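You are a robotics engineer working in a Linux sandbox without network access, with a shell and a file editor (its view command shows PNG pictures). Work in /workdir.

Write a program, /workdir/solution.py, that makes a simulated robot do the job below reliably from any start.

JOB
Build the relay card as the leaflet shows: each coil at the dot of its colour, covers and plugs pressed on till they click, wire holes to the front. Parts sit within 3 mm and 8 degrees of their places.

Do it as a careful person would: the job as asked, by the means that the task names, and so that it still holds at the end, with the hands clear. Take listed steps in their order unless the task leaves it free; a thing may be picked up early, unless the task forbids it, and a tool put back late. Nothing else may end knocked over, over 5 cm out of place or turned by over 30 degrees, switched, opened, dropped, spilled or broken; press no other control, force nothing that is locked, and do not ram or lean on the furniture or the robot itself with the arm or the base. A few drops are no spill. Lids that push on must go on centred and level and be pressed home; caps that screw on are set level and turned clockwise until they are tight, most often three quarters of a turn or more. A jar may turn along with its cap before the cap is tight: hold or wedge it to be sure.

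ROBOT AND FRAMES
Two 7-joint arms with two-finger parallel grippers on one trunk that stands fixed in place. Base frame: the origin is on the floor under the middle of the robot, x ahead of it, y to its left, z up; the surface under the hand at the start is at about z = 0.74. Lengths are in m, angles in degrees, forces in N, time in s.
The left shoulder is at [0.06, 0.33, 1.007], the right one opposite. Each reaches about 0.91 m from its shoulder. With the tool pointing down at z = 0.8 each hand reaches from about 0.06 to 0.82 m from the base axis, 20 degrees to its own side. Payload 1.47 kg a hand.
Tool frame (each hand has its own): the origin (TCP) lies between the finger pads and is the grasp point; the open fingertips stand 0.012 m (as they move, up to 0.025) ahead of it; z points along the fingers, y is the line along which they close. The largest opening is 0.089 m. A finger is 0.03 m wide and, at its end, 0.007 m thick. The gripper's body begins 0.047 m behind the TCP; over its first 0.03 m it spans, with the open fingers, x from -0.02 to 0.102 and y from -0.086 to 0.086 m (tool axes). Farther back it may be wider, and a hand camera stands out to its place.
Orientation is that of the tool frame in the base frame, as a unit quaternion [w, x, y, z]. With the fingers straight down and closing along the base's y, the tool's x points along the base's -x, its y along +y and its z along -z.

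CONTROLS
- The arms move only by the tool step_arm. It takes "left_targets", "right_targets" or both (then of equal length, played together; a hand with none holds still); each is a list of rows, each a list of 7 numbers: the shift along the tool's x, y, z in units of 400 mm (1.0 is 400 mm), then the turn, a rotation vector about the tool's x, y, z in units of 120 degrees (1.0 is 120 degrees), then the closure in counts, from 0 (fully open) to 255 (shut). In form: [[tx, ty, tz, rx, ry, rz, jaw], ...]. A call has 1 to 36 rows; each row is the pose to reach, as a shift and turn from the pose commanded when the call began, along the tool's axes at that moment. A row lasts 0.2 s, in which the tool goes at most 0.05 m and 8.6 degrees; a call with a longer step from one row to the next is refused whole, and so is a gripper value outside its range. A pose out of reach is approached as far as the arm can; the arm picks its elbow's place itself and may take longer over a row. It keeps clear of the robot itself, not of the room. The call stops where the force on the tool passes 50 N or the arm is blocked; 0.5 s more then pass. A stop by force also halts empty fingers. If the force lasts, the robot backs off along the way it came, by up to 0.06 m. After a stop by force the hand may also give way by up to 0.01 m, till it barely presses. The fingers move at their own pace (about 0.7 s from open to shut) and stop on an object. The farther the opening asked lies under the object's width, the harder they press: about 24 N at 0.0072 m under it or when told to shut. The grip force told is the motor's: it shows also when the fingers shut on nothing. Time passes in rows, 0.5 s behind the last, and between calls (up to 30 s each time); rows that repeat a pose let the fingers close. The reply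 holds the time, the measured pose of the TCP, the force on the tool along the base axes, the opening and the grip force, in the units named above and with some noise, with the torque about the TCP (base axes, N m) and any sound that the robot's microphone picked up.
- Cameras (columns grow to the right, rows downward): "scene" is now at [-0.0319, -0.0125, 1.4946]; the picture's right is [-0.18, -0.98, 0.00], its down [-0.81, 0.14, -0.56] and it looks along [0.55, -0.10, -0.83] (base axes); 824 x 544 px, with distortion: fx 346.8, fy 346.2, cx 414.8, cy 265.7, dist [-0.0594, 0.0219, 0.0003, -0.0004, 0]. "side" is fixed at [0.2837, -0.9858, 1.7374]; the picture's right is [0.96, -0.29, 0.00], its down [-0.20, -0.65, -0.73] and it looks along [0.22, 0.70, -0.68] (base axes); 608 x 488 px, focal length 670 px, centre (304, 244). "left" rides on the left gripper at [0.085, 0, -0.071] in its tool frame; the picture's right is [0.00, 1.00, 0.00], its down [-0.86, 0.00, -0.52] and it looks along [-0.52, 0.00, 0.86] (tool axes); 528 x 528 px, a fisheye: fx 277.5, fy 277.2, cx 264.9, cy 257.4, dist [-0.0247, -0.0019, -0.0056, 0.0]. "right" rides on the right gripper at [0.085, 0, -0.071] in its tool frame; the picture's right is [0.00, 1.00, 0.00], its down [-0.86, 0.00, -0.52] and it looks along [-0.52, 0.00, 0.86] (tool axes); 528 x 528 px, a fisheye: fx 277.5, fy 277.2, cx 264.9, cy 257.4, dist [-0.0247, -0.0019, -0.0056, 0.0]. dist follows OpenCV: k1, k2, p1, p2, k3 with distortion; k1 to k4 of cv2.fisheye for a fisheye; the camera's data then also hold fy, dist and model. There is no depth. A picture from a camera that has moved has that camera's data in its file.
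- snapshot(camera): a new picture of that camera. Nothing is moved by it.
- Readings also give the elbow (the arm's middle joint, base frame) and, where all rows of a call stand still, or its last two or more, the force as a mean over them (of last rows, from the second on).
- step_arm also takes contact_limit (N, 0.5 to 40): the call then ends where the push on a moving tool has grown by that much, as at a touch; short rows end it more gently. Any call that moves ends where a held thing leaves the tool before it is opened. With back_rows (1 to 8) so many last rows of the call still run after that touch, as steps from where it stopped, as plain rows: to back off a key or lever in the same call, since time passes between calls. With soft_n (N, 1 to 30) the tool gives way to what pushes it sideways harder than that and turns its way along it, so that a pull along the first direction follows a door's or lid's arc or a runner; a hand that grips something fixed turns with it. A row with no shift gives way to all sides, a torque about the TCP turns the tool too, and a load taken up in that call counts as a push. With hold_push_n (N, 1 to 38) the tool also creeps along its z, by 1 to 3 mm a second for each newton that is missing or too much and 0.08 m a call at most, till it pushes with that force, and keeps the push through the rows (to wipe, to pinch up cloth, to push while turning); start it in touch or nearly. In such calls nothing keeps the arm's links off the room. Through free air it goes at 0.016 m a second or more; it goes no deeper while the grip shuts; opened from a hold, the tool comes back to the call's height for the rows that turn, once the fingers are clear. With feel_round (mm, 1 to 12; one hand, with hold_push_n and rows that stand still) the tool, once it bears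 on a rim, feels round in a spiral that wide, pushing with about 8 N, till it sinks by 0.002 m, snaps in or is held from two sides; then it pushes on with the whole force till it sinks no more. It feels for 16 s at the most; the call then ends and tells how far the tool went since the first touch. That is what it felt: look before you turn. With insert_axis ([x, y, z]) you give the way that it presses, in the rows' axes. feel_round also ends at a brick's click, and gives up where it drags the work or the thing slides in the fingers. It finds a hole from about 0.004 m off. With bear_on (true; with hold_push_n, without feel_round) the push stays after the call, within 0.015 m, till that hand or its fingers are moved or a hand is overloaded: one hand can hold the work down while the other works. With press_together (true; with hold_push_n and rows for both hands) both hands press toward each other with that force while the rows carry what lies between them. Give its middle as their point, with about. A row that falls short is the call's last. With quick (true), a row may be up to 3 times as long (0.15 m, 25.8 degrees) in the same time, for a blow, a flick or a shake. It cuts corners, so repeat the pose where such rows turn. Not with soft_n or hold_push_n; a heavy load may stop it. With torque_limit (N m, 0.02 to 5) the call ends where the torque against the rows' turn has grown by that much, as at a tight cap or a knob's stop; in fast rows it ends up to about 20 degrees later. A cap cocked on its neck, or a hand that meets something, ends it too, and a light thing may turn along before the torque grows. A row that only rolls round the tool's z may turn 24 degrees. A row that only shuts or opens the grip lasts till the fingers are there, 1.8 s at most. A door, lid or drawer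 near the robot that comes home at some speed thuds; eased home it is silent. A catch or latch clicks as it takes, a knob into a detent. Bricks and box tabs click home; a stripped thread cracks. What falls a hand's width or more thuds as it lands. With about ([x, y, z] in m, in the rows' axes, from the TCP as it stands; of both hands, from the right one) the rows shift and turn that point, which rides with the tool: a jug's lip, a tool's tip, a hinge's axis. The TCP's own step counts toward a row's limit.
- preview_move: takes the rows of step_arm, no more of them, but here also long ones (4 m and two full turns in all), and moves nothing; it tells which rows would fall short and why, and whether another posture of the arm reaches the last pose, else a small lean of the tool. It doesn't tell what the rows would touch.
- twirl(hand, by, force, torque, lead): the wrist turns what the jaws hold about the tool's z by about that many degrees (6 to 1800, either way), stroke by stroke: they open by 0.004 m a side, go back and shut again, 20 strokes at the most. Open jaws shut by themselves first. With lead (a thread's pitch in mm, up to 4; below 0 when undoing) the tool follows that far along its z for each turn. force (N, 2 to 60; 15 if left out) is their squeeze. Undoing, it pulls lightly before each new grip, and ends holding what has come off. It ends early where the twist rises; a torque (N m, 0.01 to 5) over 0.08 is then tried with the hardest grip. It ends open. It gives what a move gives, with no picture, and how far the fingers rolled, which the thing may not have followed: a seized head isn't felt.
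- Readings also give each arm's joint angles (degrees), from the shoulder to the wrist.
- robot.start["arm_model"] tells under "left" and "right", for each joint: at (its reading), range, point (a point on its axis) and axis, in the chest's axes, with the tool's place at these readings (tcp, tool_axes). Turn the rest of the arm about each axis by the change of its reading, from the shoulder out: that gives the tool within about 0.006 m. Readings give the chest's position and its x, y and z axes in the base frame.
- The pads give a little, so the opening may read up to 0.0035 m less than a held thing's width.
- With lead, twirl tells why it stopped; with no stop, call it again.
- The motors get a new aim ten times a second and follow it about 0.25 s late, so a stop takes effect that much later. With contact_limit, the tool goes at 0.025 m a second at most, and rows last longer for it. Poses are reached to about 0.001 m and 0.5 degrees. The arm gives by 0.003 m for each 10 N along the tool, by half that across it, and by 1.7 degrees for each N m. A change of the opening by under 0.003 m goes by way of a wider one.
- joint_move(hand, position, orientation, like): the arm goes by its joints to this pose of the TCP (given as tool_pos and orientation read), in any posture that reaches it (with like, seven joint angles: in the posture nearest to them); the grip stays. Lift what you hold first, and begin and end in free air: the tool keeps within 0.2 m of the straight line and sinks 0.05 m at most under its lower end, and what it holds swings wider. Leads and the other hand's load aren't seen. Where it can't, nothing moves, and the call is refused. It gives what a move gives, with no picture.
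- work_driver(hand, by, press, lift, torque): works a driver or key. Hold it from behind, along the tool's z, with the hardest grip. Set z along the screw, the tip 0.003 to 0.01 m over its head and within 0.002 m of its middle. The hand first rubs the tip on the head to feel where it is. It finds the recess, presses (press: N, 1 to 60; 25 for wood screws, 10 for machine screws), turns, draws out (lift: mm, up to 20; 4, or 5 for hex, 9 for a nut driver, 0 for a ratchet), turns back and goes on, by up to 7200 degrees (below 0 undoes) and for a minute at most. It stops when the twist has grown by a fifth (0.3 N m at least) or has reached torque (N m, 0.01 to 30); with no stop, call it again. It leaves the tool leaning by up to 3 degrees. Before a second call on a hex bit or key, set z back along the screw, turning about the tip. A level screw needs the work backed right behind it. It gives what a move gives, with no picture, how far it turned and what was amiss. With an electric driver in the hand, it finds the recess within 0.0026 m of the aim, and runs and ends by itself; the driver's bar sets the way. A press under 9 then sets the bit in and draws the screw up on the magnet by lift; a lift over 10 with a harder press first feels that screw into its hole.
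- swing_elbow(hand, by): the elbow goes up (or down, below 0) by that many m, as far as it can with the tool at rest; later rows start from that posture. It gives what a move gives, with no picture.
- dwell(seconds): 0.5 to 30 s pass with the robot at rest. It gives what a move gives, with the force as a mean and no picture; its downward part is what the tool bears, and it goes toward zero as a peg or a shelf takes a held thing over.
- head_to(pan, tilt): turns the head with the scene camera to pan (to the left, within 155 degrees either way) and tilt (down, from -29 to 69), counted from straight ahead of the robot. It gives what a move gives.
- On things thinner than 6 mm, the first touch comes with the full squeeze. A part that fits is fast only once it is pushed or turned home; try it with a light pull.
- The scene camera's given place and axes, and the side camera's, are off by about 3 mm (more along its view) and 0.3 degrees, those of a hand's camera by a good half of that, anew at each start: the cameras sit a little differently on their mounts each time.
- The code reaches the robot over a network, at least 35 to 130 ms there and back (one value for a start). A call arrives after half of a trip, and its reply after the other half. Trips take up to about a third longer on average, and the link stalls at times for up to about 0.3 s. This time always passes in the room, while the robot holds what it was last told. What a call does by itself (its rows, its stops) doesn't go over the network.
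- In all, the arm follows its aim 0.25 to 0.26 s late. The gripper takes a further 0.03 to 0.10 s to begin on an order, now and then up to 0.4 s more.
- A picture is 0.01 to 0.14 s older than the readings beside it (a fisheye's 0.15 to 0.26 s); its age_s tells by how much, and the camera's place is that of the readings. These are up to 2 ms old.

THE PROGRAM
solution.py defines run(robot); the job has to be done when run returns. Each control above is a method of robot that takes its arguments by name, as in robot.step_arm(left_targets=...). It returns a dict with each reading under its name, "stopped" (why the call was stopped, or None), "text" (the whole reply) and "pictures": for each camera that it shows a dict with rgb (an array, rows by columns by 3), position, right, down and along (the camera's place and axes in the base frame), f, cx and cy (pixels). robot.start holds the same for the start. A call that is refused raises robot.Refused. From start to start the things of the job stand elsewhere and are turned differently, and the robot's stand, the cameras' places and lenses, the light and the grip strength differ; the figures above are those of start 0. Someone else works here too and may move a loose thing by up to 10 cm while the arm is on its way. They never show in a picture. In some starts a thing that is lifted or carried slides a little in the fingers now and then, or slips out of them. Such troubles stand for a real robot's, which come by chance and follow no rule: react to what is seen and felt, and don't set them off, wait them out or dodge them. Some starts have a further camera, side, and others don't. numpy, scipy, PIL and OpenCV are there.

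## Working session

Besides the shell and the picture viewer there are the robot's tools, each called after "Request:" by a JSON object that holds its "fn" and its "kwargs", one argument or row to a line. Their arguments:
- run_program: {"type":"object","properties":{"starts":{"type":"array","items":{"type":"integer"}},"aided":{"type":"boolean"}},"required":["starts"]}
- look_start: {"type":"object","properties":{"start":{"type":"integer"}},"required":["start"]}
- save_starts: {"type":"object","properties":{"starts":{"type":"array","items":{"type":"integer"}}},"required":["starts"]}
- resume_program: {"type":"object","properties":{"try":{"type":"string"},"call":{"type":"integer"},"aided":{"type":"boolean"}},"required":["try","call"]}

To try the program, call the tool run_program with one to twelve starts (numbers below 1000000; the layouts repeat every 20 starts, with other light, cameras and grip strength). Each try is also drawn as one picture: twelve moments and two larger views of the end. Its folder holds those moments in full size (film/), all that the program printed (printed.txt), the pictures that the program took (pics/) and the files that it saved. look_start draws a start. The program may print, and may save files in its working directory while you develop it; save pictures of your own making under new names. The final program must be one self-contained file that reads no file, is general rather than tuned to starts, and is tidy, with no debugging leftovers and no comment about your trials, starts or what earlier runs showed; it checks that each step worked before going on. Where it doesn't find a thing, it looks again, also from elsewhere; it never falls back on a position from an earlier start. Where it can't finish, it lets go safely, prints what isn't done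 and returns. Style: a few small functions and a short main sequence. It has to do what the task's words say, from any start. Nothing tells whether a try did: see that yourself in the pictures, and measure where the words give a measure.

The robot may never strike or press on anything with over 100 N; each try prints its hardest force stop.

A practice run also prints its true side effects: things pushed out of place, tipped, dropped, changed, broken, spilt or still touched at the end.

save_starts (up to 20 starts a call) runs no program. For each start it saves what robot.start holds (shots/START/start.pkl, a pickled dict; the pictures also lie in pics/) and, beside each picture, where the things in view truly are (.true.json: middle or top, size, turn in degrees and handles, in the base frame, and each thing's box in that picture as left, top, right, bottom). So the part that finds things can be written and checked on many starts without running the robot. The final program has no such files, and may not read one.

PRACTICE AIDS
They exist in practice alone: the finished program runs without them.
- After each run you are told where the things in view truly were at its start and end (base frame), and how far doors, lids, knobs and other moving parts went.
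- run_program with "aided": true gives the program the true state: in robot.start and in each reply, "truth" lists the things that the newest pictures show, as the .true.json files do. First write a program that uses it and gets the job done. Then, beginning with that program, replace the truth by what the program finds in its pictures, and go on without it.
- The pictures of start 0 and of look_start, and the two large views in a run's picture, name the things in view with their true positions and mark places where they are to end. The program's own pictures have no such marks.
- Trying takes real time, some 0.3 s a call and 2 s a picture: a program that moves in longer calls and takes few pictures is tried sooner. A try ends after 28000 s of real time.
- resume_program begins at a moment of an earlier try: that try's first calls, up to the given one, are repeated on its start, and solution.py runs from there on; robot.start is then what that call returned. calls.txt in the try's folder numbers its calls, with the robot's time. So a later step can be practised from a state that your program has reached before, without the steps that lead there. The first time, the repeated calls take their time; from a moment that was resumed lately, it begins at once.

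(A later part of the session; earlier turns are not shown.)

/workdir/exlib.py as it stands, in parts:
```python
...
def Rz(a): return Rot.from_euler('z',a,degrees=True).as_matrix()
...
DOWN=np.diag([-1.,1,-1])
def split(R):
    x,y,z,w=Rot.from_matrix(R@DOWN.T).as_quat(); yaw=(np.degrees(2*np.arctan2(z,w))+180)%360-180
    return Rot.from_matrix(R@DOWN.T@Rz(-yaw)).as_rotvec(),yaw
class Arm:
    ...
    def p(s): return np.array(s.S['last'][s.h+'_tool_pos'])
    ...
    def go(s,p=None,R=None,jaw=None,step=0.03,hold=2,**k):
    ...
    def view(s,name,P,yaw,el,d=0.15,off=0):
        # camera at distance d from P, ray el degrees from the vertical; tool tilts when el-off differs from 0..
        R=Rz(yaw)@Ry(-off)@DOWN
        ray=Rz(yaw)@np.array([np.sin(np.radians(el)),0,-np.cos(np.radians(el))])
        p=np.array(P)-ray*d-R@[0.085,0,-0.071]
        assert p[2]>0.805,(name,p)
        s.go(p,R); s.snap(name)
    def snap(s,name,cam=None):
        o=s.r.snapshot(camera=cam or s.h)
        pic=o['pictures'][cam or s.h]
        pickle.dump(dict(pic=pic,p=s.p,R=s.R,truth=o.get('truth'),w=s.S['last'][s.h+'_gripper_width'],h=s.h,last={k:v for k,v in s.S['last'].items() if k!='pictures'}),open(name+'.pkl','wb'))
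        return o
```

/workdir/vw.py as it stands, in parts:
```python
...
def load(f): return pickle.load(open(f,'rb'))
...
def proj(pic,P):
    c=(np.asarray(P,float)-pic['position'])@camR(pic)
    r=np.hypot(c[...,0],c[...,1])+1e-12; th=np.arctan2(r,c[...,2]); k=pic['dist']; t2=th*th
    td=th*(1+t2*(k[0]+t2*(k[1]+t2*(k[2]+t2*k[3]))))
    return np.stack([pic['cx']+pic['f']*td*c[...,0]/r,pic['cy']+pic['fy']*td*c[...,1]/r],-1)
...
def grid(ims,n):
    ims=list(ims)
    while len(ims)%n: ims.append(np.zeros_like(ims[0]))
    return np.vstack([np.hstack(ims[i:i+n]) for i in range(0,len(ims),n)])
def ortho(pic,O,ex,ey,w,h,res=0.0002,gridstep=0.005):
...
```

View /workdir/v/a.png

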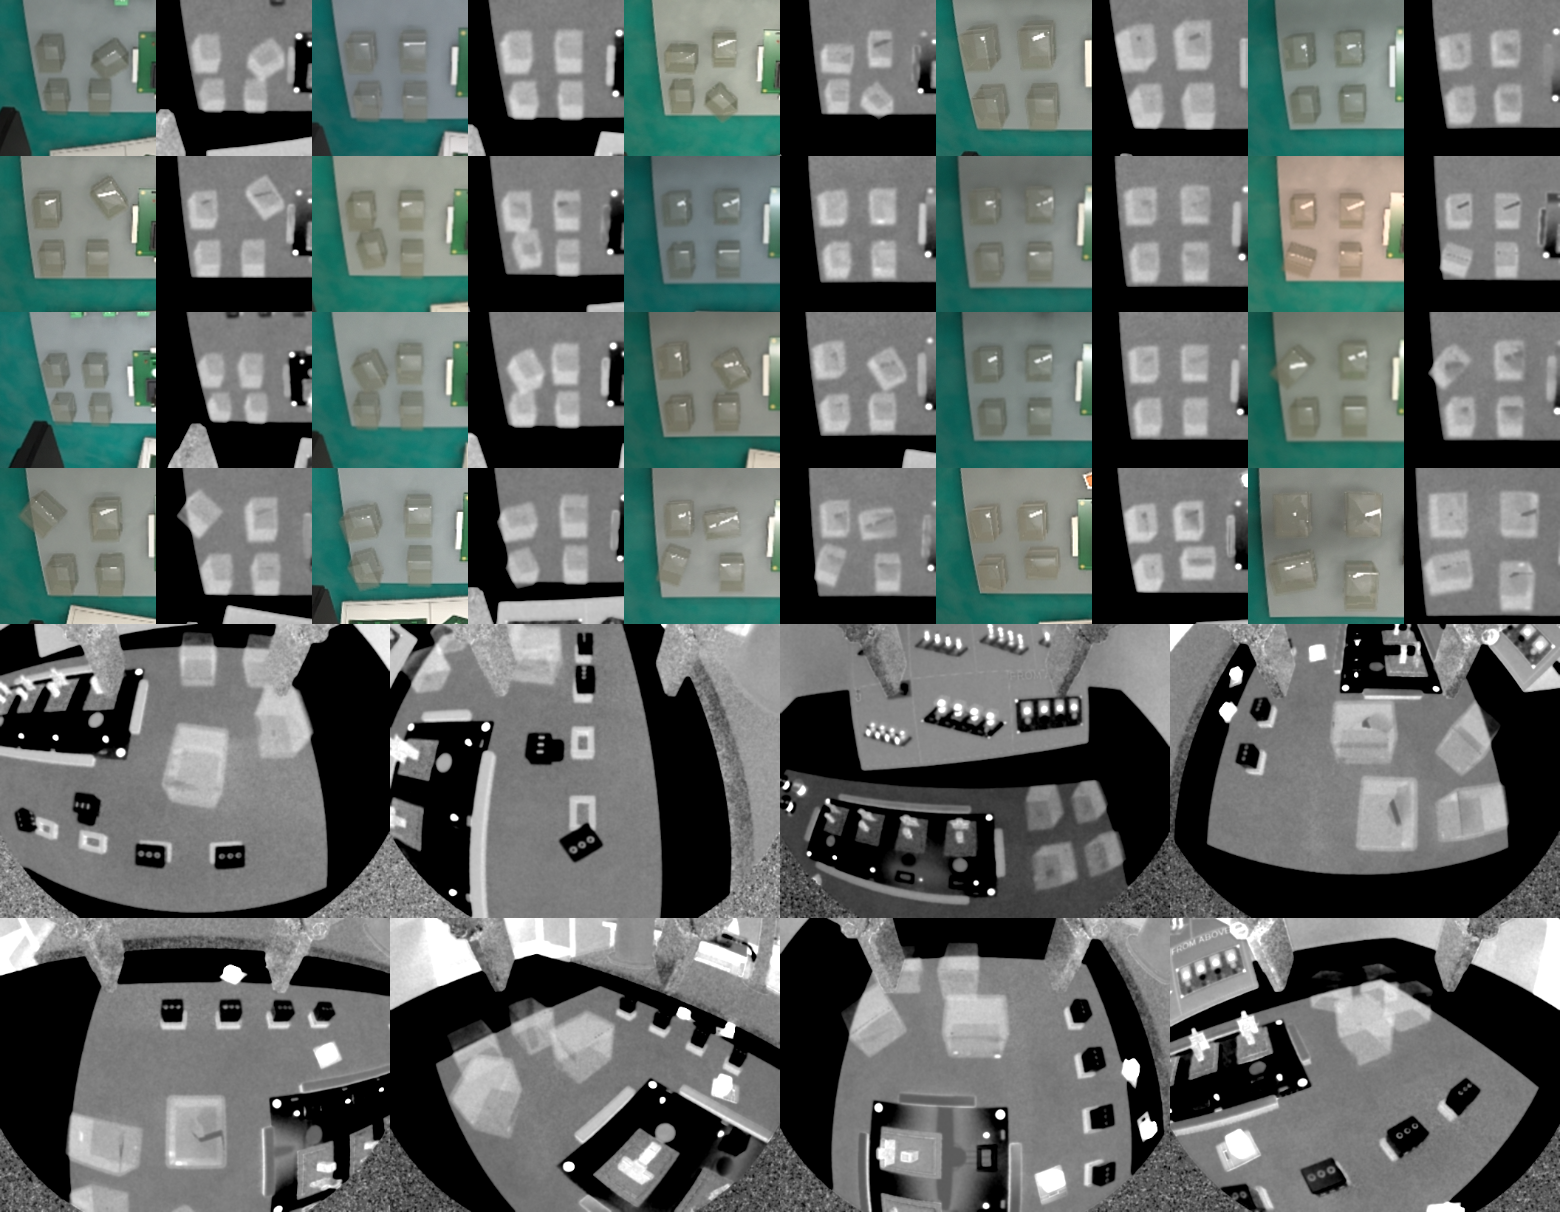

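```bash
cd /workdir; cat > truth.py <<'E'
import json,glob,numpy as np
def things(s):
    T={}
    for f in glob.glob(f'shots/{s}/pics/*.true.json'):
        for t in json.load(open(f))['things']: T[(t['name'],tuple(t['centre']))]=t
    return list(T.values())
def card(s):
    from collections import Counter
    c=Counter()
    for t in things(s%20):
        if t['yaw']==-90 and t['tilt']==0:
            offs={'clear':[(a,b) for a in(-40,40) for b in(-210,-280)],'green':[(-140,b) for b in(-80,-130,-180,-230)],'purpl':[(-10,180),(45,235)],'white':[(45,180),(-10,235)]}.get(t['name'][:5],[])
            for a,b in offs: c[(round(t['centre'][0]*1000-a),round(t['centre'][1]*1000-b))]+=1
    x,y=c.most_common(1)[0][0]; return np.array([x-10,y-20,752.1])
E
cat > col2.py <<'E'
from vw import *
from truth import *
S={k:[] for k in 'orange plug purple card teal pdot wdot base rail'.split()}
ims=[]
for s in range(20):
    st=load(f'shots/{s}/start.pkl'); C=card(s)
    for h in('left','right'):
        pic=st['pictures'][h]; l=np.log(pic['rgb'].astype(np.float32)+8)
        def at(P):
            uv=proj(pic,np.atleast_2d(P)/1000); uv=uv[(uv[:,1]<295)&(np.hypot(*(uv-264).T)<260)]
            return l[np.round(uv[:,1]).astype(int),np.round(uv[:,0]).astype(int)]
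        m=np.median(at(C+[[x,y,-3] for x in range(-160,-70,10) for y in range(-280,260,10)]),0)
        def add(k,P):
            for v in at(P)-m: S[k].append([v[0]-v[1],v[2]-v[1],v[1]])
        for t in things(s):
            c=np.array(t['centre'])*1000; a=np.radians(t['yaw'])
            if 'arm' in t['name']: add('orange',c+[5.8*np.sin(a),-5.8*np.cos(a),2])
            if 'plug' in t['name']: add('plug',c+[[4,0,8],[-4,0,8]])
            if 'purple' in t['name']: add('purple',c+np.array([[-8.5*np.sin(a),8.5*np.cos(a),9.5],[8.5*np.sin(a),-8.5*np.cos(a),9.5]]))
        add('card',C+[[-20,y,0] for y in(-60,0,60)]); add('teal',C+[[-200,y,-12] for y in(-160,0,160)]+[0,0,0]);add('teal',C+[[0,y,-12] for y in(-380,340)])
        add('pdot',C+[[-15.5,y,0] for y in(-30,30)]);add('wdot',C+[[-15.5,y,0] for y in(-90,90)]);add('base',C+[[3,y,8] for y in(-90,-30,30,90)]);add('rail',C+[[-60,y,5] for y in(-60,60)])
    if s in(0,10,14,17): 
        ims.append(np.hstack([ortho(st['pictures'][h],C/1000+[0,d,-.003],[0,-1,0],[1,0,0],0.195,0.2,0.001,0.02) for h,d in(('left',.16),('right',-.16))]))
np.set_printoptions(precision=2,suppress=True)
for k,v in S.items(): print(k,len(v),*np.percentile(v,[2,10,50,90,98],axis=0).T)
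cv2.imwrite('v/a.png',grid(ims,2))
print([tuple(card(s)[:2].astype(int).tolist()) for s in range(20)])
E
python col2.py
```

```text
orange 121 [0.29 0.48 0.63 0.7  0.74] [-1.23 -1.04 -0.76 -0.53 -0.27] [-0.49 -0.21 -0.05  0.06  0.16]
plug 267 [-0.82 -0.74 -0.58 -0.42 -0.35] [-0.51 -0.47 -0.39 -0.31 -0.27] [-0.1   0.09  0.24  0.34  0.37]
purple 156 [0.22 0.31 0.48 0.58 0.65] [0.32 0.45 0.68 0.8  0.89] [-0.51 -0.46 -0.36 -0.04  0.18]
card 120 [-1.   -0.91 -0.63 -0.12 -0.02] [-0.46 -0.45 -0.36 -0.07 -0.02] [-0.24 -0.22 -0.13  0.28  0.48]
teal 152 [-1.52 -1.46 -0.9  -0.8  -0.26] [-0.08 -0.07 -0.06 -0.05 -0.04] [-0.55 -0.37 -0.28 -0.18 -0.11]
pdot 80 [0.24 0.37 0.62 0.71 0.76] [0.35 0.52 0.86 0.98 1.02] [-0.6  -0.57 -0.46  0.02  0.25]
wdot 80 [-0.05  0.01  0.05  0.07  0.08] [-0.03 -0.01  0.01  0.06  0.09] [0.29 0.46 0.53 0.62 0.68]
base 160 [0.02 0.03 0.05 0.07 0.08] [0.02 0.03 0.05 0.06 0.08] [-0.94 -0.88 -0.68 -0.36 -0.26]
rail 80 [-0.03  0.02  0.05  0.07  0.08] [-0.06 -0.03 -0.01  0.03  0.06] [0.22 0.39 0.53 0.6  0.62]
[(540, -70), (540, 30), (440, 30), (490, 30), (440, -20), (490, -20), (540, 30), (440, -20), (440, -120), (490, -20), (540, -20), (540, -20), (440, -120), (440, -20), (440, -20), (490, -20), (540, 30), (440, 30), (440, 80), (540, -120)]
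```

View /workdir/v/a.png

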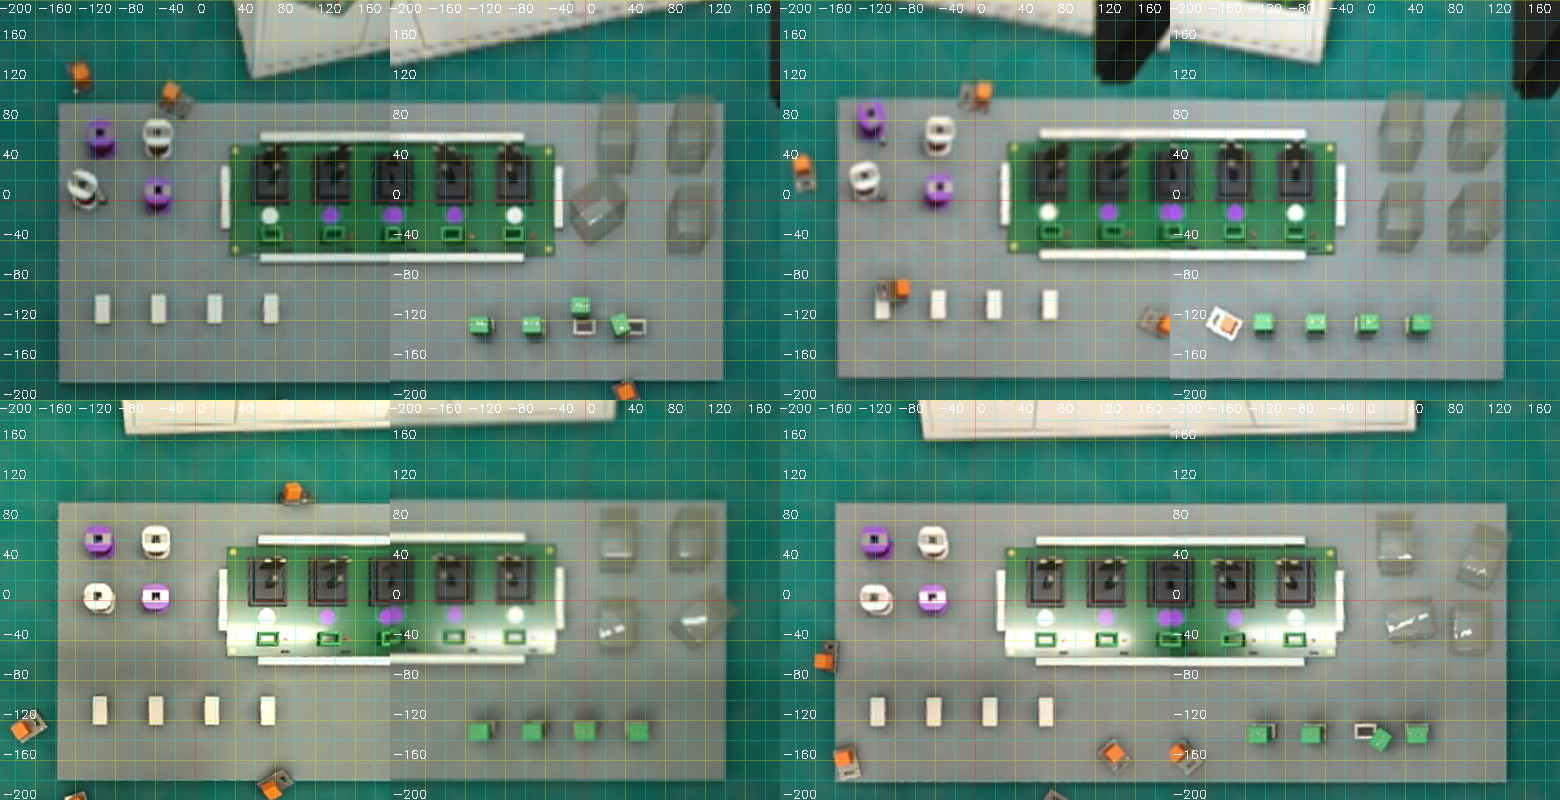

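```bash
cd /workdir; cat exlib.py > solution.py; cat >> solution.py <<'E'
import io,contextlib
def cardof(T):
    from collections import Counter
    c=Counter()
    for t in T:
        if t['yaw']==-90 and t['tilt']==0:
            offs={'clear':[(a,b) for a in(-40,40) for b in(-210,-280)],'green':[(-140,b) for b in(-80,-130,-180,-230)],'purpl':[(-10,180),(45,235)],'white':[(45,180),(-10,235)]}.get(t['name'][:5],[])
            for a,b in offs: c[(round(t['centre'][0]*1000-a),round(t['centre'][1]*1000-b))]+=1
    x,y=c.most_common(1)[0][0]; return np.array([x-10,y-20,752.1])/1000
def run(robot):
    t=time.time(); a=np.random.rand(2000000).astype(np.float32); t=time.process_time()
    for i in range(20): np.arctan2(a,a+1)
    print('cpu',time.process_time()-t); t=time.time()
    with open('log.txt','w') as f, contextlib.redirect_stdout(f): run2(robot)
    print('real',time.time()-t)
def run2(robot):
    S={'last':robot.start}; L=Arm(robot,'left',S); R=Arm(robot,'right',S)
    T=robot.start['truth']; O=cardof(T)
    def park(A): A.go([0.35,A.sg*0.45,1.0],Rz(A.sg*90)@DOWN,hold=0,step=0.045)
    def reset(A):
        q=S['last'][A.h+'_joint angles']; az=np.degrees(np.arctan2(A.p[1]-A.sg*.33,A.p[0]-.06))
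        try:
            o=robot.joint_move(hand=A.h,position=list(map(float,A.p)),orientation=S['last'][A.h+'_orientation'],like=[float(-A.sg*az),0,0,q[3],0,q[5],q[6]]); S['last']=o
            print('reset',q,o[A.h+'_joint angles'],o['clock'],o['stopped'])
        except robot.Refused as e: print('refused',e)
    park(L); park(R)
    for A in (L,R):
        o=robot.swing_elbow(hand=A.h,by=0.2); S['last']=o; print('swing',o[A.h+'_joint angles'],o['clock'],o['stopped'])
        reset(A)
    L.snap('head','scene')
    for A in (L,R):
        h=A.h[0]
        A.go(O+[-0.05,A.sg*0.1,0.15],Rz(A.sg*40)@DOWN,hold=0,step=0.045)
        for i,(yaw,el,d,off) in enumerate([(20,15,0.17,0),(90,45,0.19,25),(180,15,0.17,0),(260,45,0.19,25)]):
            A.view(h+'c%d'%i,O,A.sg*yaw,el,d,off)
        for i,(x,y) in enumerate([(40,60),(-120,60),(-120,220),(40,220)]):
            A.view(h+'s%d'%i,O+[x/1000,A.sg*y/1000,0],A.sg*90,0,0.22)
        reset(A)
        seen=set()
        for k,t in enumerate(sorted(T,key=lambda t:t['centre'][1])):
            c=np.array(t['centre'])
            if (c[1]-O[1])*A.sg<0: continue
            if t['yaw']==-90 and t['tilt']==0:
                if t['name'] in seen: continue
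                seen.add(t['name'])
            yaw=A.sg*90 if c[0]-O[0]<0.06 else A.sg*35
            for i,lat in enumerate((-0.055,0.055)):
                Q=Rz(yaw)@DOWN; cam=np.r_[c[:2],0.902+(0.02 if 'cover' in t['name'] else 0)]+Rz(yaw)@[-0.065,lat,0]
                A.go(cam-Q@[0.085,0,-0.071],Q,step=0.04); A.snap('i%02d_%d'%(k,i))
        park(A)
E
python -c "
import numpy as np,time
a=np.random.rand(2000000).astype(np.float32); t=time.process_time()
for i in range(20): np.arctan2(a,a+1)
print(time.process_time()-t)"
```

```text
0.05428232599999999
```

Request:
{"fn": "run_program", "kwargs": {
  "starts": [0,1,6,7,9,14],
  "aided": true
}}

```text
start 0: the program ran to its end; ended at 146 s after 93 calls; force stops 0; side effects: none; picture: runs/004_start0/film.png
truly, at the start (base frame, m): white coil middle [0.595, 0.13, 0.758], turned -90.0 degrees; relay armature middle [0.638, 0.112, 0.755], turned 152.0 degrees; purple coil middle [0.595, 0.185, 0.758], turned -90.0 degrees; relay armature middle [0.329, 0.013, 0.746], turned 14.0 degrees; purple coil middle [0.54, 0.13, 0.758], turned -90.0 degrees; relay armature middle [0.673, 0.209, 0.746], turned -72.0 degrees; white coil middle [0.546, 0.202, 0.758], turned -117.0 degrees; relay armature middle [0.343, -0.273, 0.751], turned 113.0 degrees; clear relay cover middle [0.59, -0.26, 0.77], turned -90.0 degrees; green terminal plug middle [0.41, -0.13, 0.761], turned -90.0 degrees; clear relay cover middle [0.59, -0.33, 0.77], turned -90.0 degrees; green terminal plug middle [0.41, -0.18, 0.761], turned -90.0 degrees; clear relay cover middle [0.52, -0.242, 0.77], turned 36.0 degrees; green terminal plug middle [0.429, -0.226, 0.761], turned 89.0 degrees; clear relay cover middle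 [0.51, -0.33, 0.77], turned -90.0 degrees; green terminal plug middle [0.411, -0.264, 0.761], turned 21.0 degrees
truly, at the end (base frame, m): white coil middle [0.595, 0.13, 0.758], turned -90.0 degrees; relay armature middle [0.638, 0.112, 0.755], turned 152.0 degrees; purple coil middle [0.595, 0.185, 0.758], turned -90.0 degrees; relay armature middle [0.329, 0.013, 0.746], turned 14.0 degrees; purple coil middle [0.54, 0.13, 0.758], turned -90.0 degrees; relay armature middle [0.673, 0.209, 0.746], turned -72.0 degrees; white coil middle [0.546, 0.202, 0.758], turned -117.0 degrees; relay armature middle [0.343, -0.273, 0.751], turned 113.0 degrees; clear relay cover middle [0.59, -0.26, 0.77], turned -90.0 degrees; green terminal plug middle [0.41, -0.13, 0.761], turned -90.0 degrees; clear relay cover middle [0.59, -0.33, 0.77], turned -90.0 degrees; green terminal plug middle [0.41, -0.18, 0.761], turned -90.0 degrees; clear relay cover middle [0.52, -0.242, 0.77], turned 36.0 degrees; green terminal plug middle [0.429, -0.226, 0.761], turned 89.0 degrees; clear relay cover middle [0.51, -0.33, 0.77], turned -90.0 degrees; green terminal plug middle [0.411, -0.264, 0.761], turned 21.0 degrees
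cpu 0.06925552999999995
real 225.56314849853516

start 1: the program ran to its end; ended at 133 s after 85 calls; force stops 0; side effects: none; picture: runs/004_start1/film.png
truly, at the start (base frame, m): white coil middle [0.595, 0.23, 0.758], turned -90.0 degrees; relay armature middle [0.563, 0.368, 0.746], turned 104.0 degrees; purple coil middle [0.595, 0.285, 0.758], turned -90.0 degrees; relay armature middle [0.406, 0.046, 0.755], turned -8.0 degrees; purple coil middle [0.54, 0.23, 0.758], turned -90.0 degrees; relay armature middle [0.627, 0.179, 0.755], turned 33.0 degrees; white coil middle [0.54, 0.285, 0.758], turned -90.0 degrees; relay armature middle [0.341, 0.261, 0.746], turned 100.0 degrees; clear relay cover middle [0.59, -0.16, 0.77], turned -90.0 degrees; green terminal plug middle [0.41, -0.03, 0.761], turned -90.0 degrees; clear relay cover middle [0.59, -0.23, 0.77], turned -90.0 degrees; green terminal plug middle [0.41, -0.08, 0.761], turned -90.0 degrees; clear relay cover middle [0.51, -0.16, 0.77], turned -90.0 degrees; green terminal plug middle [0.391, -0.112, 0.761], turned -172.0 degrees; clear relay cover middle [0.51, -0.23, 0.77], turned -90.0 degrees; green terminal plug middle [0.395, -0.149, 0.756], turned -169.0 degrees
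truly, at the end (base frame, m): white coil middle [0.595, 0.23, 0.758], turned -90.0 degrees; relay armature middle [0.563, 0.368, 0.746], turned 104.0 degrees; purple coil middle [0.595, 0.285, 0.758], turned -90.0 degrees; relay armature middle [0.383, 0.097, 0.755], turned -13.0 degrees; purple coil middle [0.54, 0.23, 0.758], turned -90.0 degrees; relay armature middle [0.627, 0.179, 0.755], turned 33.0 degrees; white coil middle [0.54, 0.285, 0.758], turned -90.0 degrees; relay armature middle [0.341, 0.261, 0.746], turned 100.0 degrees; clear relay cover middle [0.59, -0.16, 0.77], turned -90.0 degrees; green terminal plug middle [0.41, -0.03, 0.761], turned -90.0 degrees; clear relay cover middle [0.59, -0.23, 0.77], turned -90.0 degrees; green terminal plug middle [0.41, -0.08, 0.761], turned -90.0 degrees; clear relay cover middle [0.51, -0.16, 0.77], turned -90.0 degrees; green terminal plug middle [0.391, -0.112, 0.761], turned -172.0 degrees; clear relay cover middle [0.51, -0.23, 0.77], turned -90.0 degrees; green terminal plug middle [0.395, -0.149, 0.756], turned -169.0 degrees
cpu 0.057466450999999974
real 212.04072976112366

start 6: the program ran to its end; ended at 133 s after 85 calls; force stops 0; side effects: none; picture: runs/004_start6/film.png
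truly, at the start (base frame, m): white coil middle [0.595, 0.23, 0.758], turned -90.0 degrees; relay armature middle [0.644, 0.241, 0.754], turned 130.0 degrees; purple coil middle [0.595, 0.285, 0.758], turned -90.0 degrees; relay armature middle [0.522, 0.36, 0.746], turned -35.0 degrees; purple coil middle [0.54, 0.23, 0.758], turned -90.0 degrees; relay armature middle [0.463, 0.267, 0.755], turned 0.0 degrees; white coil middle [0.54, 0.285, 0.758], turned -90.0 degrees; relay armature middle [0.452, 0.218, 0.76], turned 163.0 degrees; clear relay cover middle [0.59, -0.16, 0.77], turned -90.0 degrees; green terminal plug middle [0.393, -0.038, 0.761], turned -40.0 degrees; clear relay cover middle [0.573, -0.22, 0.77], turned 101.0 degrees; green terminal plug middle [0.41, -0.08, 0.761], turned -90.0 degrees; clear relay cover middle [0.51, -0.16, 0.77], turned -90.0 degrees; green terminal plug middle [0.41, -0.13, 0.761], turned -90.0 degrees; clear relay cover middle [0.51, -0.23, 0.77], turned -90.0 degrees; green terminal plug middle [0.41, -0.18, 0.761], turned -90.0 degrees
truly, at the end (base frame, m): white coil middle [0.595, 0.23, 0.758], turned -90.0 degrees; relay armature middle [0.644, 0.241, 0.754], turned 130.0 degrees; purple coil middle [0.595, 0.285, 0.758], turned -90.0 degrees; relay armature middle [0.522, 0.36, 0.746], turned -35.0 degrees; purple coil middle [0.54, 0.23, 0.758], turned -90.0 degrees; relay armature middle [0.463, 0.267, 0.755], turned 0.0 degrees; white coil middle [0.54, 0.285, 0.758], turned -90.0 degrees; relay armature middle [0.452, 0.218, 0.76], turned 163.0 degrees; clear relay cover middle [0.59, -0.16, 0.77], turned -90.0 degrees; green terminal plug middle [0.393, -0.038, 0.761], turned -40.0 degrees; clear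 relay cover middle [0.573, -0.22, 0.77], turned 101.0 degrees; green terminal plug middle [0.41, -0.08, 0.761], turned -90.0 degrees; clear relay cover middle [0.51, -0.16, 0.77], turned -90.0 degrees; green terminal plug middle [0.41, -0.13, 0.761], turned -90.0 degrees; clear relay cover middle [0.51, -0.23, 0.77], turned -90.0 degrees; green terminal plug middle [0.41, -0.18, 0.761], turned -90.0 degrees
cpu 0.05365749100000006
real 208.81954097747803

start 7: the program ran to its end; ended at 122 s after 81 calls; force stops 0; side effects: none; picture: runs/004_start7/film.png
truly, at the start (base frame, m): white coil middle [0.495, 0.18, 0.758], turned -90.0 degrees; relay armature middle [0.314, 0.003, 0.755], turned -82.0 degrees; purple coil middle [0.495, 0.235, 0.758], turned -90.0 degrees; relay armature middle [0.273, 0.122, 0.755], turned 168.0 degrees; purple coil middle [0.44, 0.18, 0.758], turned -90.0 degrees; relay armature middle [0.281, 0.311, 0.746], turned -51.0 degrees; white coil middle [0.44, 0.235, 0.758], turned -90.0 degrees; relay armature middle [0.261, -0.112, 0.755], turned 135.0 degrees; clear relay cover middle [0.49, -0.21, 0.77], turned -90.0 degrees; green terminal plug middle [0.31, -0.08, 0.761], turned -90.0 degrees; clear relay cover middle [0.49, -0.28, 0.77], turned -90.0 degrees; green terminal plug middle [0.324, -0.103, 0.756], turned -162.0 degrees; clear relay cover middle [0.41, -0.21, 0.77], turned -90.0 degrees; green terminal plug middle [0.31, -0.18, 0.761], turned -90.0 degrees; clear relay cover middle [0.41, -0.28, 0.77], turned -90.0 degrees; green terminal plug middle [0.31, -0.23, 0.761], turned -90.0 degrees
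truly, at the end (base frame, m): white coil middle [0.495, 0.18, 0.758], turned -90.0 degrees; relay armature middle [0.314, 0.003, 0.755], turned -82.0 degrees; purple coil middle [0.495, 0.235, 0.758], turned -90.0 degrees; relay armature middle [0.273, 0.122, 0.755], turned 168.0 degrees; purple coil middle [0.44, 0.18, 0.758], turned -90.0 degrees; relay armature middle [0.281, 0.311, 0.746], turned -51.0 degrees; white coil middle [0.44, 0.235, 0.758], turned -90.0 degrees; relay armature middle [0.261, -0.112, 0.755], turned 135.0 degrees; clear relay cover middle [0.49, -0.21, 0.77], turned -90.0 degrees; green terminal plug middle [0.31, -0.08, 0.761], turned -90.0 degrees; clear relay cover middle [0.49, -0.28, 0.77], turned -90.0 degrees; green terminal plug middle [0.324, -0.103, 0.756], turned -162.0 degrees; clear relay cover middle [0.41, -0.21, 0.77], turned -90.0 degrees; green terminal plug middle [0.31, -0.18, 0.761], turned -90.0 degrees; clear relay cover middle [0.41, -0.28, 0.77], turned -90.0 degrees; green terminal plug middle [0.31, -0.23, 0.761], turned -90.0 degrees
cpu 0.06205653600000005
real 186.79155230522156

start 9: the program ran to its end; ended at 138 s after 89 calls; force stops 0; side effects: none; picture: runs/004_start9/film.png
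truly, at the start (base frame, m): white coil middle [0.545, 0.18, 0.758], turned -90.0 degrees; relay armature middle [0.293, -0.027, 0.751], turned 36.0 degrees; purple coil middle [0.545, 0.235, 0.758], turned -90.0 degrees; relay armature middle [0.432, 0.173, 0.755], turned 145.0 degrees; purple coil middle [0.49, 0.18, 0.758], turned -90.0 degrees; relay armature middle [0.367, 0.318, 0.746], turned -115.0 degrees; white coil middle [0.47, 0.236, 0.758], turned 152.0 degrees; relay armature middle [0.358, 0.241, 0.761], turned -56.0 degrees; clear relay cover middle [0.54, -0.21, 0.77], turned -90.0 degrees; green terminal plug middle [0.36, -0.08, 0.761], turned -90.0 degrees; clear relay cover middle [0.54, -0.29, 0.77], turned -21.0 degrees; green terminal plug middle [0.36, -0.13, 0.761], turned -90.0 degrees; clear relay cover middle [0.46, -0.21, 0.77], turned -90.0 degrees; green terminal plug middle [0.36, -0.18, 0.761], turned -90.0 degrees; clear relay cover middle [0.46, -0.28, 0.77], turned -90.0 degrees; green terminal plug middle [0.332, -0.224, 0.756], turned -73.0 degrees
truly, at the end (base frame, m): white coil middle [0.545, 0.18, 0.758], turned -90.0 degrees; relay armature middle [0.293, -0.027, 0.751], turned 36.0 degrees; purple coil middle [0.545, 0.235, 0.758], turned -90.0 degrees; relay armature middle [0.432, 0.173, 0.755], turned 145.0 degrees; purple coil middle [0.49, 0.18, 0.758], turned -90.0 degrees; relay armature middle [0.367, 0.318, 0.746], turned -115.0 degrees; white coil middle [0.47, 0.236, 0.758], turned 152.0 degrees; relay armature middle [0.358, 0.241, 0.761], turned -56.0 degrees; clear relay cover middle [0.54, -0.21, 0.77], turned -90.0 degrees; green terminal plug middle [0.36, -0.08, 0.761], turned -90.0 degrees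; clear relay cover middle [0.54, -0.29, 0.77], turned -21.0 degrees; green terminal plug middle [0.36, -0.13, 0.761], turned -90.0 degrees; clear relay cover middle [0.46, -0.21, 0.77], turned -90.0 degrees; green terminal plug middle [0.36, -0.18, 0.761], turned -90.0 degrees; clear relay cover middle [0.46, -0.28, 0.77], turned -90.0 degrees; green terminal plug middle [0.332, -0.224, 0.756], turned -73.0 degrees
cpu 0.061827222000000015
real 217.26087856292725

start 14: the program ran to its end; ended at 129 s after 81 calls; force stops 0; side effects: none; picture: runs/004_start14/film.png
truly, at the start (base frame, m): white coil middle [0.495, 0.18, 0.758], turned -90.0 degrees; relay armature middle [0.549, 0.04, 0.752], turned -176.0 degrees; purple coil middle [0.495, 0.235, 0.758], turned -90.0 degrees; relay armature middle [0.256, 0.061, 0.754], turned -139.0 degrees; purple coil middle [0.44, 0.18, 0.758], turned -90.0 degrees; relay armature middle [0.23, 0.259, 0.746], turned 108.0 degrees; white coil middle [0.44, 0.235, 0.758], turned -90.0 degrees; relay armature middle [0.313, 0.311, 0.746], turned -147.0 degrees; clear relay cover middle [0.49, -0.21, 0.77], turned -90.0 degrees; green terminal plug middle [0.31, -0.08, 0.761], turned -90.0 degrees; clear relay cover middle [0.49, -0.28, 0.77], turned -90.0 degrees; green terminal plug middle [0.31, -0.13, 0.761], turned -90.0 degrees; clear relay cover middle [0.41, -0.21, 0.77], turned -90.0 degrees; green terminal plug middle [0.31, -0.18, 0.761], turned -90.0 degrees; clear relay cover middle [0.416, -0.29, 0.77], turned 44.0 degrees; green terminal plug middle [0.31, -0.23, 0.761], turned -90.0 degrees
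truly, at the end (base frame, m): white coil middle [0.495, 0.18, 0.758], turned -90.0 degrees; relay armature middle [0.549, 0.04, 0.752], turned -176.0 degrees; purple coil middle [0.495, 0.235, 0.758], turned -90.0 degrees; relay armature middle [0.256, 0.061, 0.754], turned -139.0 degrees; purple coil middle [0.44, 0.18, 0.758], turned -90.0 degrees; relay armature middle [0.23, 0.259, 0.746], turned 108.0 degrees; white coil middle [0.44, 0.235, 0.758], turned -90.0 degrees; relay armature middle [0.313, 0.311, 0.746], turned -147.0 degrees; clear relay cover middle [0.49, -0.21, 0.77], turned -90.0 degrees; green terminal plug middle [0.31, -0.08, 0.761], turned -90.0 degrees; clear relay cover middle [0.49, -0.28, 0.77], turned -90.0 degrees; green terminal plug middle [0.31, -0.13, 0.761], turned -90.0 degrees; clear relay cover middle [0.41, -0.21, 0.77], turned -90.0 degrees; green terminal plug middle [0.31, -0.18, 0.761], turned -90.0 degrees; clear relay cover middle [0.416, -0.29, 0.77], turned 44.0 degrees; green terminal plug middle [0.31, -0.23, 0.761], turned -90.0 degrees
cpu 0.07132439299999993
real 185.95934915542603
```

```bash
cd /workdir; ls runs; grep -h -B1 -E "swing|reset|refused" runs/004*/log.txt | cut -c1-220; df -h . | tail -1; du -sh runs
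```

```text
002_start8
003_start2
004_start0
004_start1
004_start14
004_start6
004_start7
004_start9
right go [ 0.35 -0.45  1.  ] err [ 0.6 -0.1  0.7] [ 0.16 -0.16 -0.08] None F [0.2, 0.8, -0.9] w 0.0886 0.0 J [34.9, -47.5, -43.1, 138.6, -30.5, 81.2, -82.3] 7.1
swing [4.1, -34.8, -21.5, 140.4, -12.6, 72.7, -100.1] 8.2 None
reset [4.1, -34.8, -21.5, 140.4, -12.6, 72.7, -100.1] [-20.9, -32.1, -1.1, 140.9, -0.5, 71.1, -111.7] 9.5 None
swing [-0.7, -33.9, -17.9, 140.5, -10.2, 72.3, -102.6] 10.9 None
reset [-0.7, -33.9, -17.9, 140.5, -10.2, 72.3, -102.6] [-20.9, -32.0, -1.3, 140.6, -0.6, 71.4, -111.9] 12.1 None
--
left go [0.58   0.235  0.9011] err [ 0.1 -0.5 -2.2] [0.   0.16 0.16] None F [0.2, -0.2, 0.5] w 0.089 0.0 J [38.7, 17.4, -31.0, 109.2, 10.7, 56.4, -87.0] 46.5
reset [38.7, 17.4, -31.0, 109.2, 10.7, 56.4, -87.0] [9.7, 15.0, 0.8, 109.4, -0.1, 55.5, -79.3] 48.1 None
--
right go [ 0.58   -0.375   0.9011] err [ 1.2 -2.6  1. ] [ 0.24 -0.08 -0.  ] None F [-0.2, -0.3, 0.4] w 0.0886 0.1 J [2.9, 13.9, -8.9, 110.8, 3.0, 55.4, -97.4] 115.3
reset [2.9, 13.9, -8.9, 110.8, 3.0, 55.4, -97.4] [-4.8, 13.7, -0.5, 110.8, 0.5, 55.4, -95.6] 116.5 None
--
right go [ 0.35 -0.45  1.  ] err [-0.1 -0.4  0.6] [ 0.08 -0.24 -0.16] None F [0.5, -0.1, -0.1] w 0.0888 0.1 J [33.2, -46.9, -42.2, 138.9, -29.7, 80.6, -83.2] 6.9
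swing [-6.9, -33.2, -12.9, 140.7, -7.2, 72.0, -105.5] 7.9 None
reset [-6.9, -33.2, -12.9, 140.7, -7.2, 72.0, -105.5] [-21.6, -32.2, -0.8, 140.9, -0.3, 71.5, -112.2] 9.0 None
swing [-9.5, -32.9, -10.7, 140.8, -6.0, 71.7, -106.6] 10.5 None
reset [-9.5, -32.9, -10.7, 140.8, -6.0, 71.7, -106.6] [-20.3, -32.3, -1.8, 140.8, -1.0, 71.4, -111.5] 11.5 None
--
left go [0.58   0.335  0.9011] err [-0.5 -0.5 -0.6] [-0.   -0.16  0.  ] None F [-0.1, 1.1, 0.9] w 0.089 0.0 J [5.8, 13.3, -6.8, 111.8, 1.9, 54.9, -91.9] 45.6
reset [5.8, 13.3, -6.8, 111.8, 1.9, 54.9, -91.9] [0.2, 13.2, -0.8, 111.8, 0.2, 54.9, -90.7] 46.6 None
--
right go [ 0.58   -0.275   0.9011] err [-0.3 -0.6  0.7] [ 0.16  0.   -0.08] None F [0.0, -0.3, 0.6] w 0.0888 0.1 J [6.8, 13.7, -0.9, 110.9, 0.4, 55.4, -84.2] 111.2
reset [6.8, 13.7, -0.9, 110.9, 0.4, 55.4, -84.2] [6.8, 13.7, -0.9, 110.9, 0.4, 55.4, -84.2] 112.2 None
--
right go [ 0.35 -0.45  1.  ] err [ 0.4 -0.9  1.2] [-0.08 -0.08  0.08] None F [0.6, -0.5, 0.2] w 0.0887 0.0 J [32.2, -46.0, -41.5, 138.8, -29.0, 80.2, -84.1] 7.1
swing [3.8, -34.7, -21.3, 140.3, -12.4, 72.9, -100.3] 8.3 None
reset [3.8, -34.7, -21.3, 140.3, -12.4, 72.9, -100.3] [-20.8, -32.0, -1.3, 140.6, -0.5, 71.4, -111.8] 9.6 None
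swing [6.1, -35.3, -23.2, 140.3, -14.0, 73.2, -99.2] 10.9 None
reset [6.1, -35.3, -23.2, 140.3, -14.0, 73.2, -99.2] [-20.8, -32.2, -1.5, 140.7, -1.0, 71.3, -111.8] 12.2 None
--
left go [0.48   0.285  0.9011] err [-0.7  0.6  1.7] [0.   0.   0.08] None F [0.2, -0.1, 0.8] w 0.0889 0.1 J [16.4, -4.5, -10.2, 133.0, -1.0, 51.3, -83.1] 45.5
reset [16.4, -4.5, -10.2, 133.0, -1.0, 51.3, -83.1] [16.4, -4.5, -10.2, 133.1, -1.0, 51.3, -83.1] 46.7 None
--
right go [ 0.48   -0.325   0.9011] err [1.2 0.7 0.4] [ 0.08  0.08 -0.  ] None F [0.5, -0.3, 0.4] w 0.0887 0.1 J [15.2, -4.5, -14.3, 133.2, -1.4, 51.3, -88.2] 111.5
reset [15.2, -4.5, -14.3, 133.2, -1.4, 51.3, -88.2] [2.3, -4.4, -1.5, 133.3, -0.1, 51.2, -89.2] 112.8 None
--
right go [ 0.35 -0.45  1.  ] err [-0.2 -0.7 -0.2] [0.32 0.16 0.16] None F [-0.2, 1.4, -0.3] w 0.089 0.1 J [35.8, -48.2, -43.8, 138.5, -31.1, 81.8, -81.9] 6.9
swing [-6.0, -33.0, -13.7, 140.6, -7.6, 71.9, -105.0] 8.0 None
reset [-6.0, -33.0, -13.7, 140.6, -7.6, 71.9, -105.0] [-21.3, -32.0, -1.0, 140.8, -0.4, 71.4, -112.0] 9.1 None
swing [3.0, -34.5, -20.9, 140.3, -12.0, 73.0, -101.1] 10.4 None
reset [3.0, -34.5, -20.9, 140.3, -12.0, 73.0, -101.1] [-21.4, -32.0, -1.0, 140.7, -0.4, 71.5, -112.3] 11.7 None
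--
left go [0.58   0.335  0.9011] err [ 0.3 -0.4  0.5] [-0.08 -0.24 -0.16] None F [0.0, 0.4, -0.2] w 0.0887 0.0 J [5.4, 13.3, -6.4, 111.6, 1.9, 55.0, -92.1] 46.1
reset [5.4, 13.3, -6.4, 111.6, 1.9, 55.0, -92.1] [0.7, 13.2, -1.3, 111.6, 0.5, 55.0, -91.1] 47.2 None
--
right go [ 0.58   -0.275   0.9011] err [-0.6  0.8 -0.5] [ 0.08 -0.08 -0.16] None F [0.2, 0.4, 0.5] w 0.089 0.1 J [5.6, 13.7, 0.6, 111.0, -0.1, 55.1, -83.8] 110.5
reset [5.6, 13.7, 0.6, 111.0, -0.1, 55.1, -83.8] [5.6, 13.7, 0.6, 111.1, -0.1, 55.1, -83.8] 111.5 None
--
right go [ 0.35 -0.45  1.  ] err [-0.5 -0.5  0.5] [ 0.08 -0.24 -0.16] None F [0.6, 0.7, 0.4] w 0.0885 0.1 J [32.1, -46.3, -41.5, 139.1, -29.0, 80.1, -83.9] 6.9
swing [-11.1, -32.6, -9.3, 140.8, -5.2, 71.5, -107.5] 8.5 None
reset [-11.1, -32.6, -9.3, 140.8, -5.2, 71.5, -107.5] [-19.6, -32.2, -2.3, 140.8, -1.2, 71.3, -111.3] 9.4 None
swing [6.7, -35.7, -23.8, 140.4, -14.1, 73.3, -98.8] 10.6 None
reset [6.7, -35.7, -23.8, 140.4, -14.1, 73.3, -98.8] [-21.5, -32.2, -1.0, 140.8, -0.4, 71.3, -112.2] 11.9 None
--
left go [0.48   0.285  0.9011] err [-0.1  0.6  0. ] [-0.08  0.08  0.  ] None F [0.1, 1.0, 0.6] w 0.0887 0.1 J [17.6, -4.2, -11.4, 133.0, -1.1, 51.1, -83.1] 43.8
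reset [17.6, -4.2, -11.4, 133.0, -1.1, 51.1, -83.1] [6.6, -4.1, -0.6, 133.1, -0.1, 51.1, -83.9] 44.8 None
--
right go [ 0.48   -0.325   0.9011] err [ 0.7 -1.3  1.1] [0.16 0.   0.08] None F [-0.4, -0.6, -0.3] w 0.0885 0.1 J [14.7, -4.7, -14.1, 133.4, -1.4, 51.1, -88.5] 101.3
reset [14.7, -4.7, -14.1, 133.4, -1.4, 51.1, -88.5] [2.5, -4.6, -2.0, 133.5, -0.1, 51.1, -89.5] 102.4 None
--
right go [ 0.35 -0.45  1.  ] err [ 1.2 -0.5  1.1] [-0.08 -0.08 -0.16] None F [0.0, 0.3, 0.6] w 0.0887 0.0 J [47.7, -57.6, -48.8, 137.2, -39.5, 89.0, -73.0] 7.0
swing [-6.0, -33.4, -13.8, 140.8, -7.7, 71.9, -105.1] 8.2 None
reset [-6.0, -33.4, -13.8, 140.8, -7.7, 71.9, -105.1] [-21.4, -32.3, -1.1, 140.9, -0.4, 71.4, -112.2] 9.3 None
swing [1.0, -34.1, -19.2, 140.3, -11.1, 72.5, -101.8] 10.9 None
reset [1.0, -34.1, -19.2, 140.3, -11.1, 72.5, -101.8] [-20.8, -32.0, -1.4, 140.6, -0.7, 71.3, -111.8] 12.2 None
--
left go [0.53   0.285  0.9011] err [-0.6 -0.2 -0.3] [ 0.24  0.08 -0.4 ] None F [-0.9, -0.8, 0.5] w 0.0888 0.1 J [11.0, 4.9, -5.6, 122.6, 0.4, 52.7, -85.2] 45.9
reset [11.0, 4.9, -5.6, 122.6, 0.4, 52.7, -85.2] [11.0, 4.9, -5.6, 122.6, 0.4, 52.7, -85.2] 47.1 None
--
right go [ 0.53   -0.325   0.9011] err [0.6 1.  0.6] [-0.16 -0.   -0.16] None F [0.7, 0.4, 0.0] w 0.0887 0.0 J [11.3, 4.5, -10.7, 123.0, 0.9, 52.5, -89.7] 109.5
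reset [11.3, 4.5, -10.7, 123.0, 0.9, 52.5, -89.7] [0.7, 4.5, 0.1, 123.0, -0.3, 52.5, -88.9] 110.8 None
/dev/vda        252G  1.9G   80G   3% /
370M	runs
```

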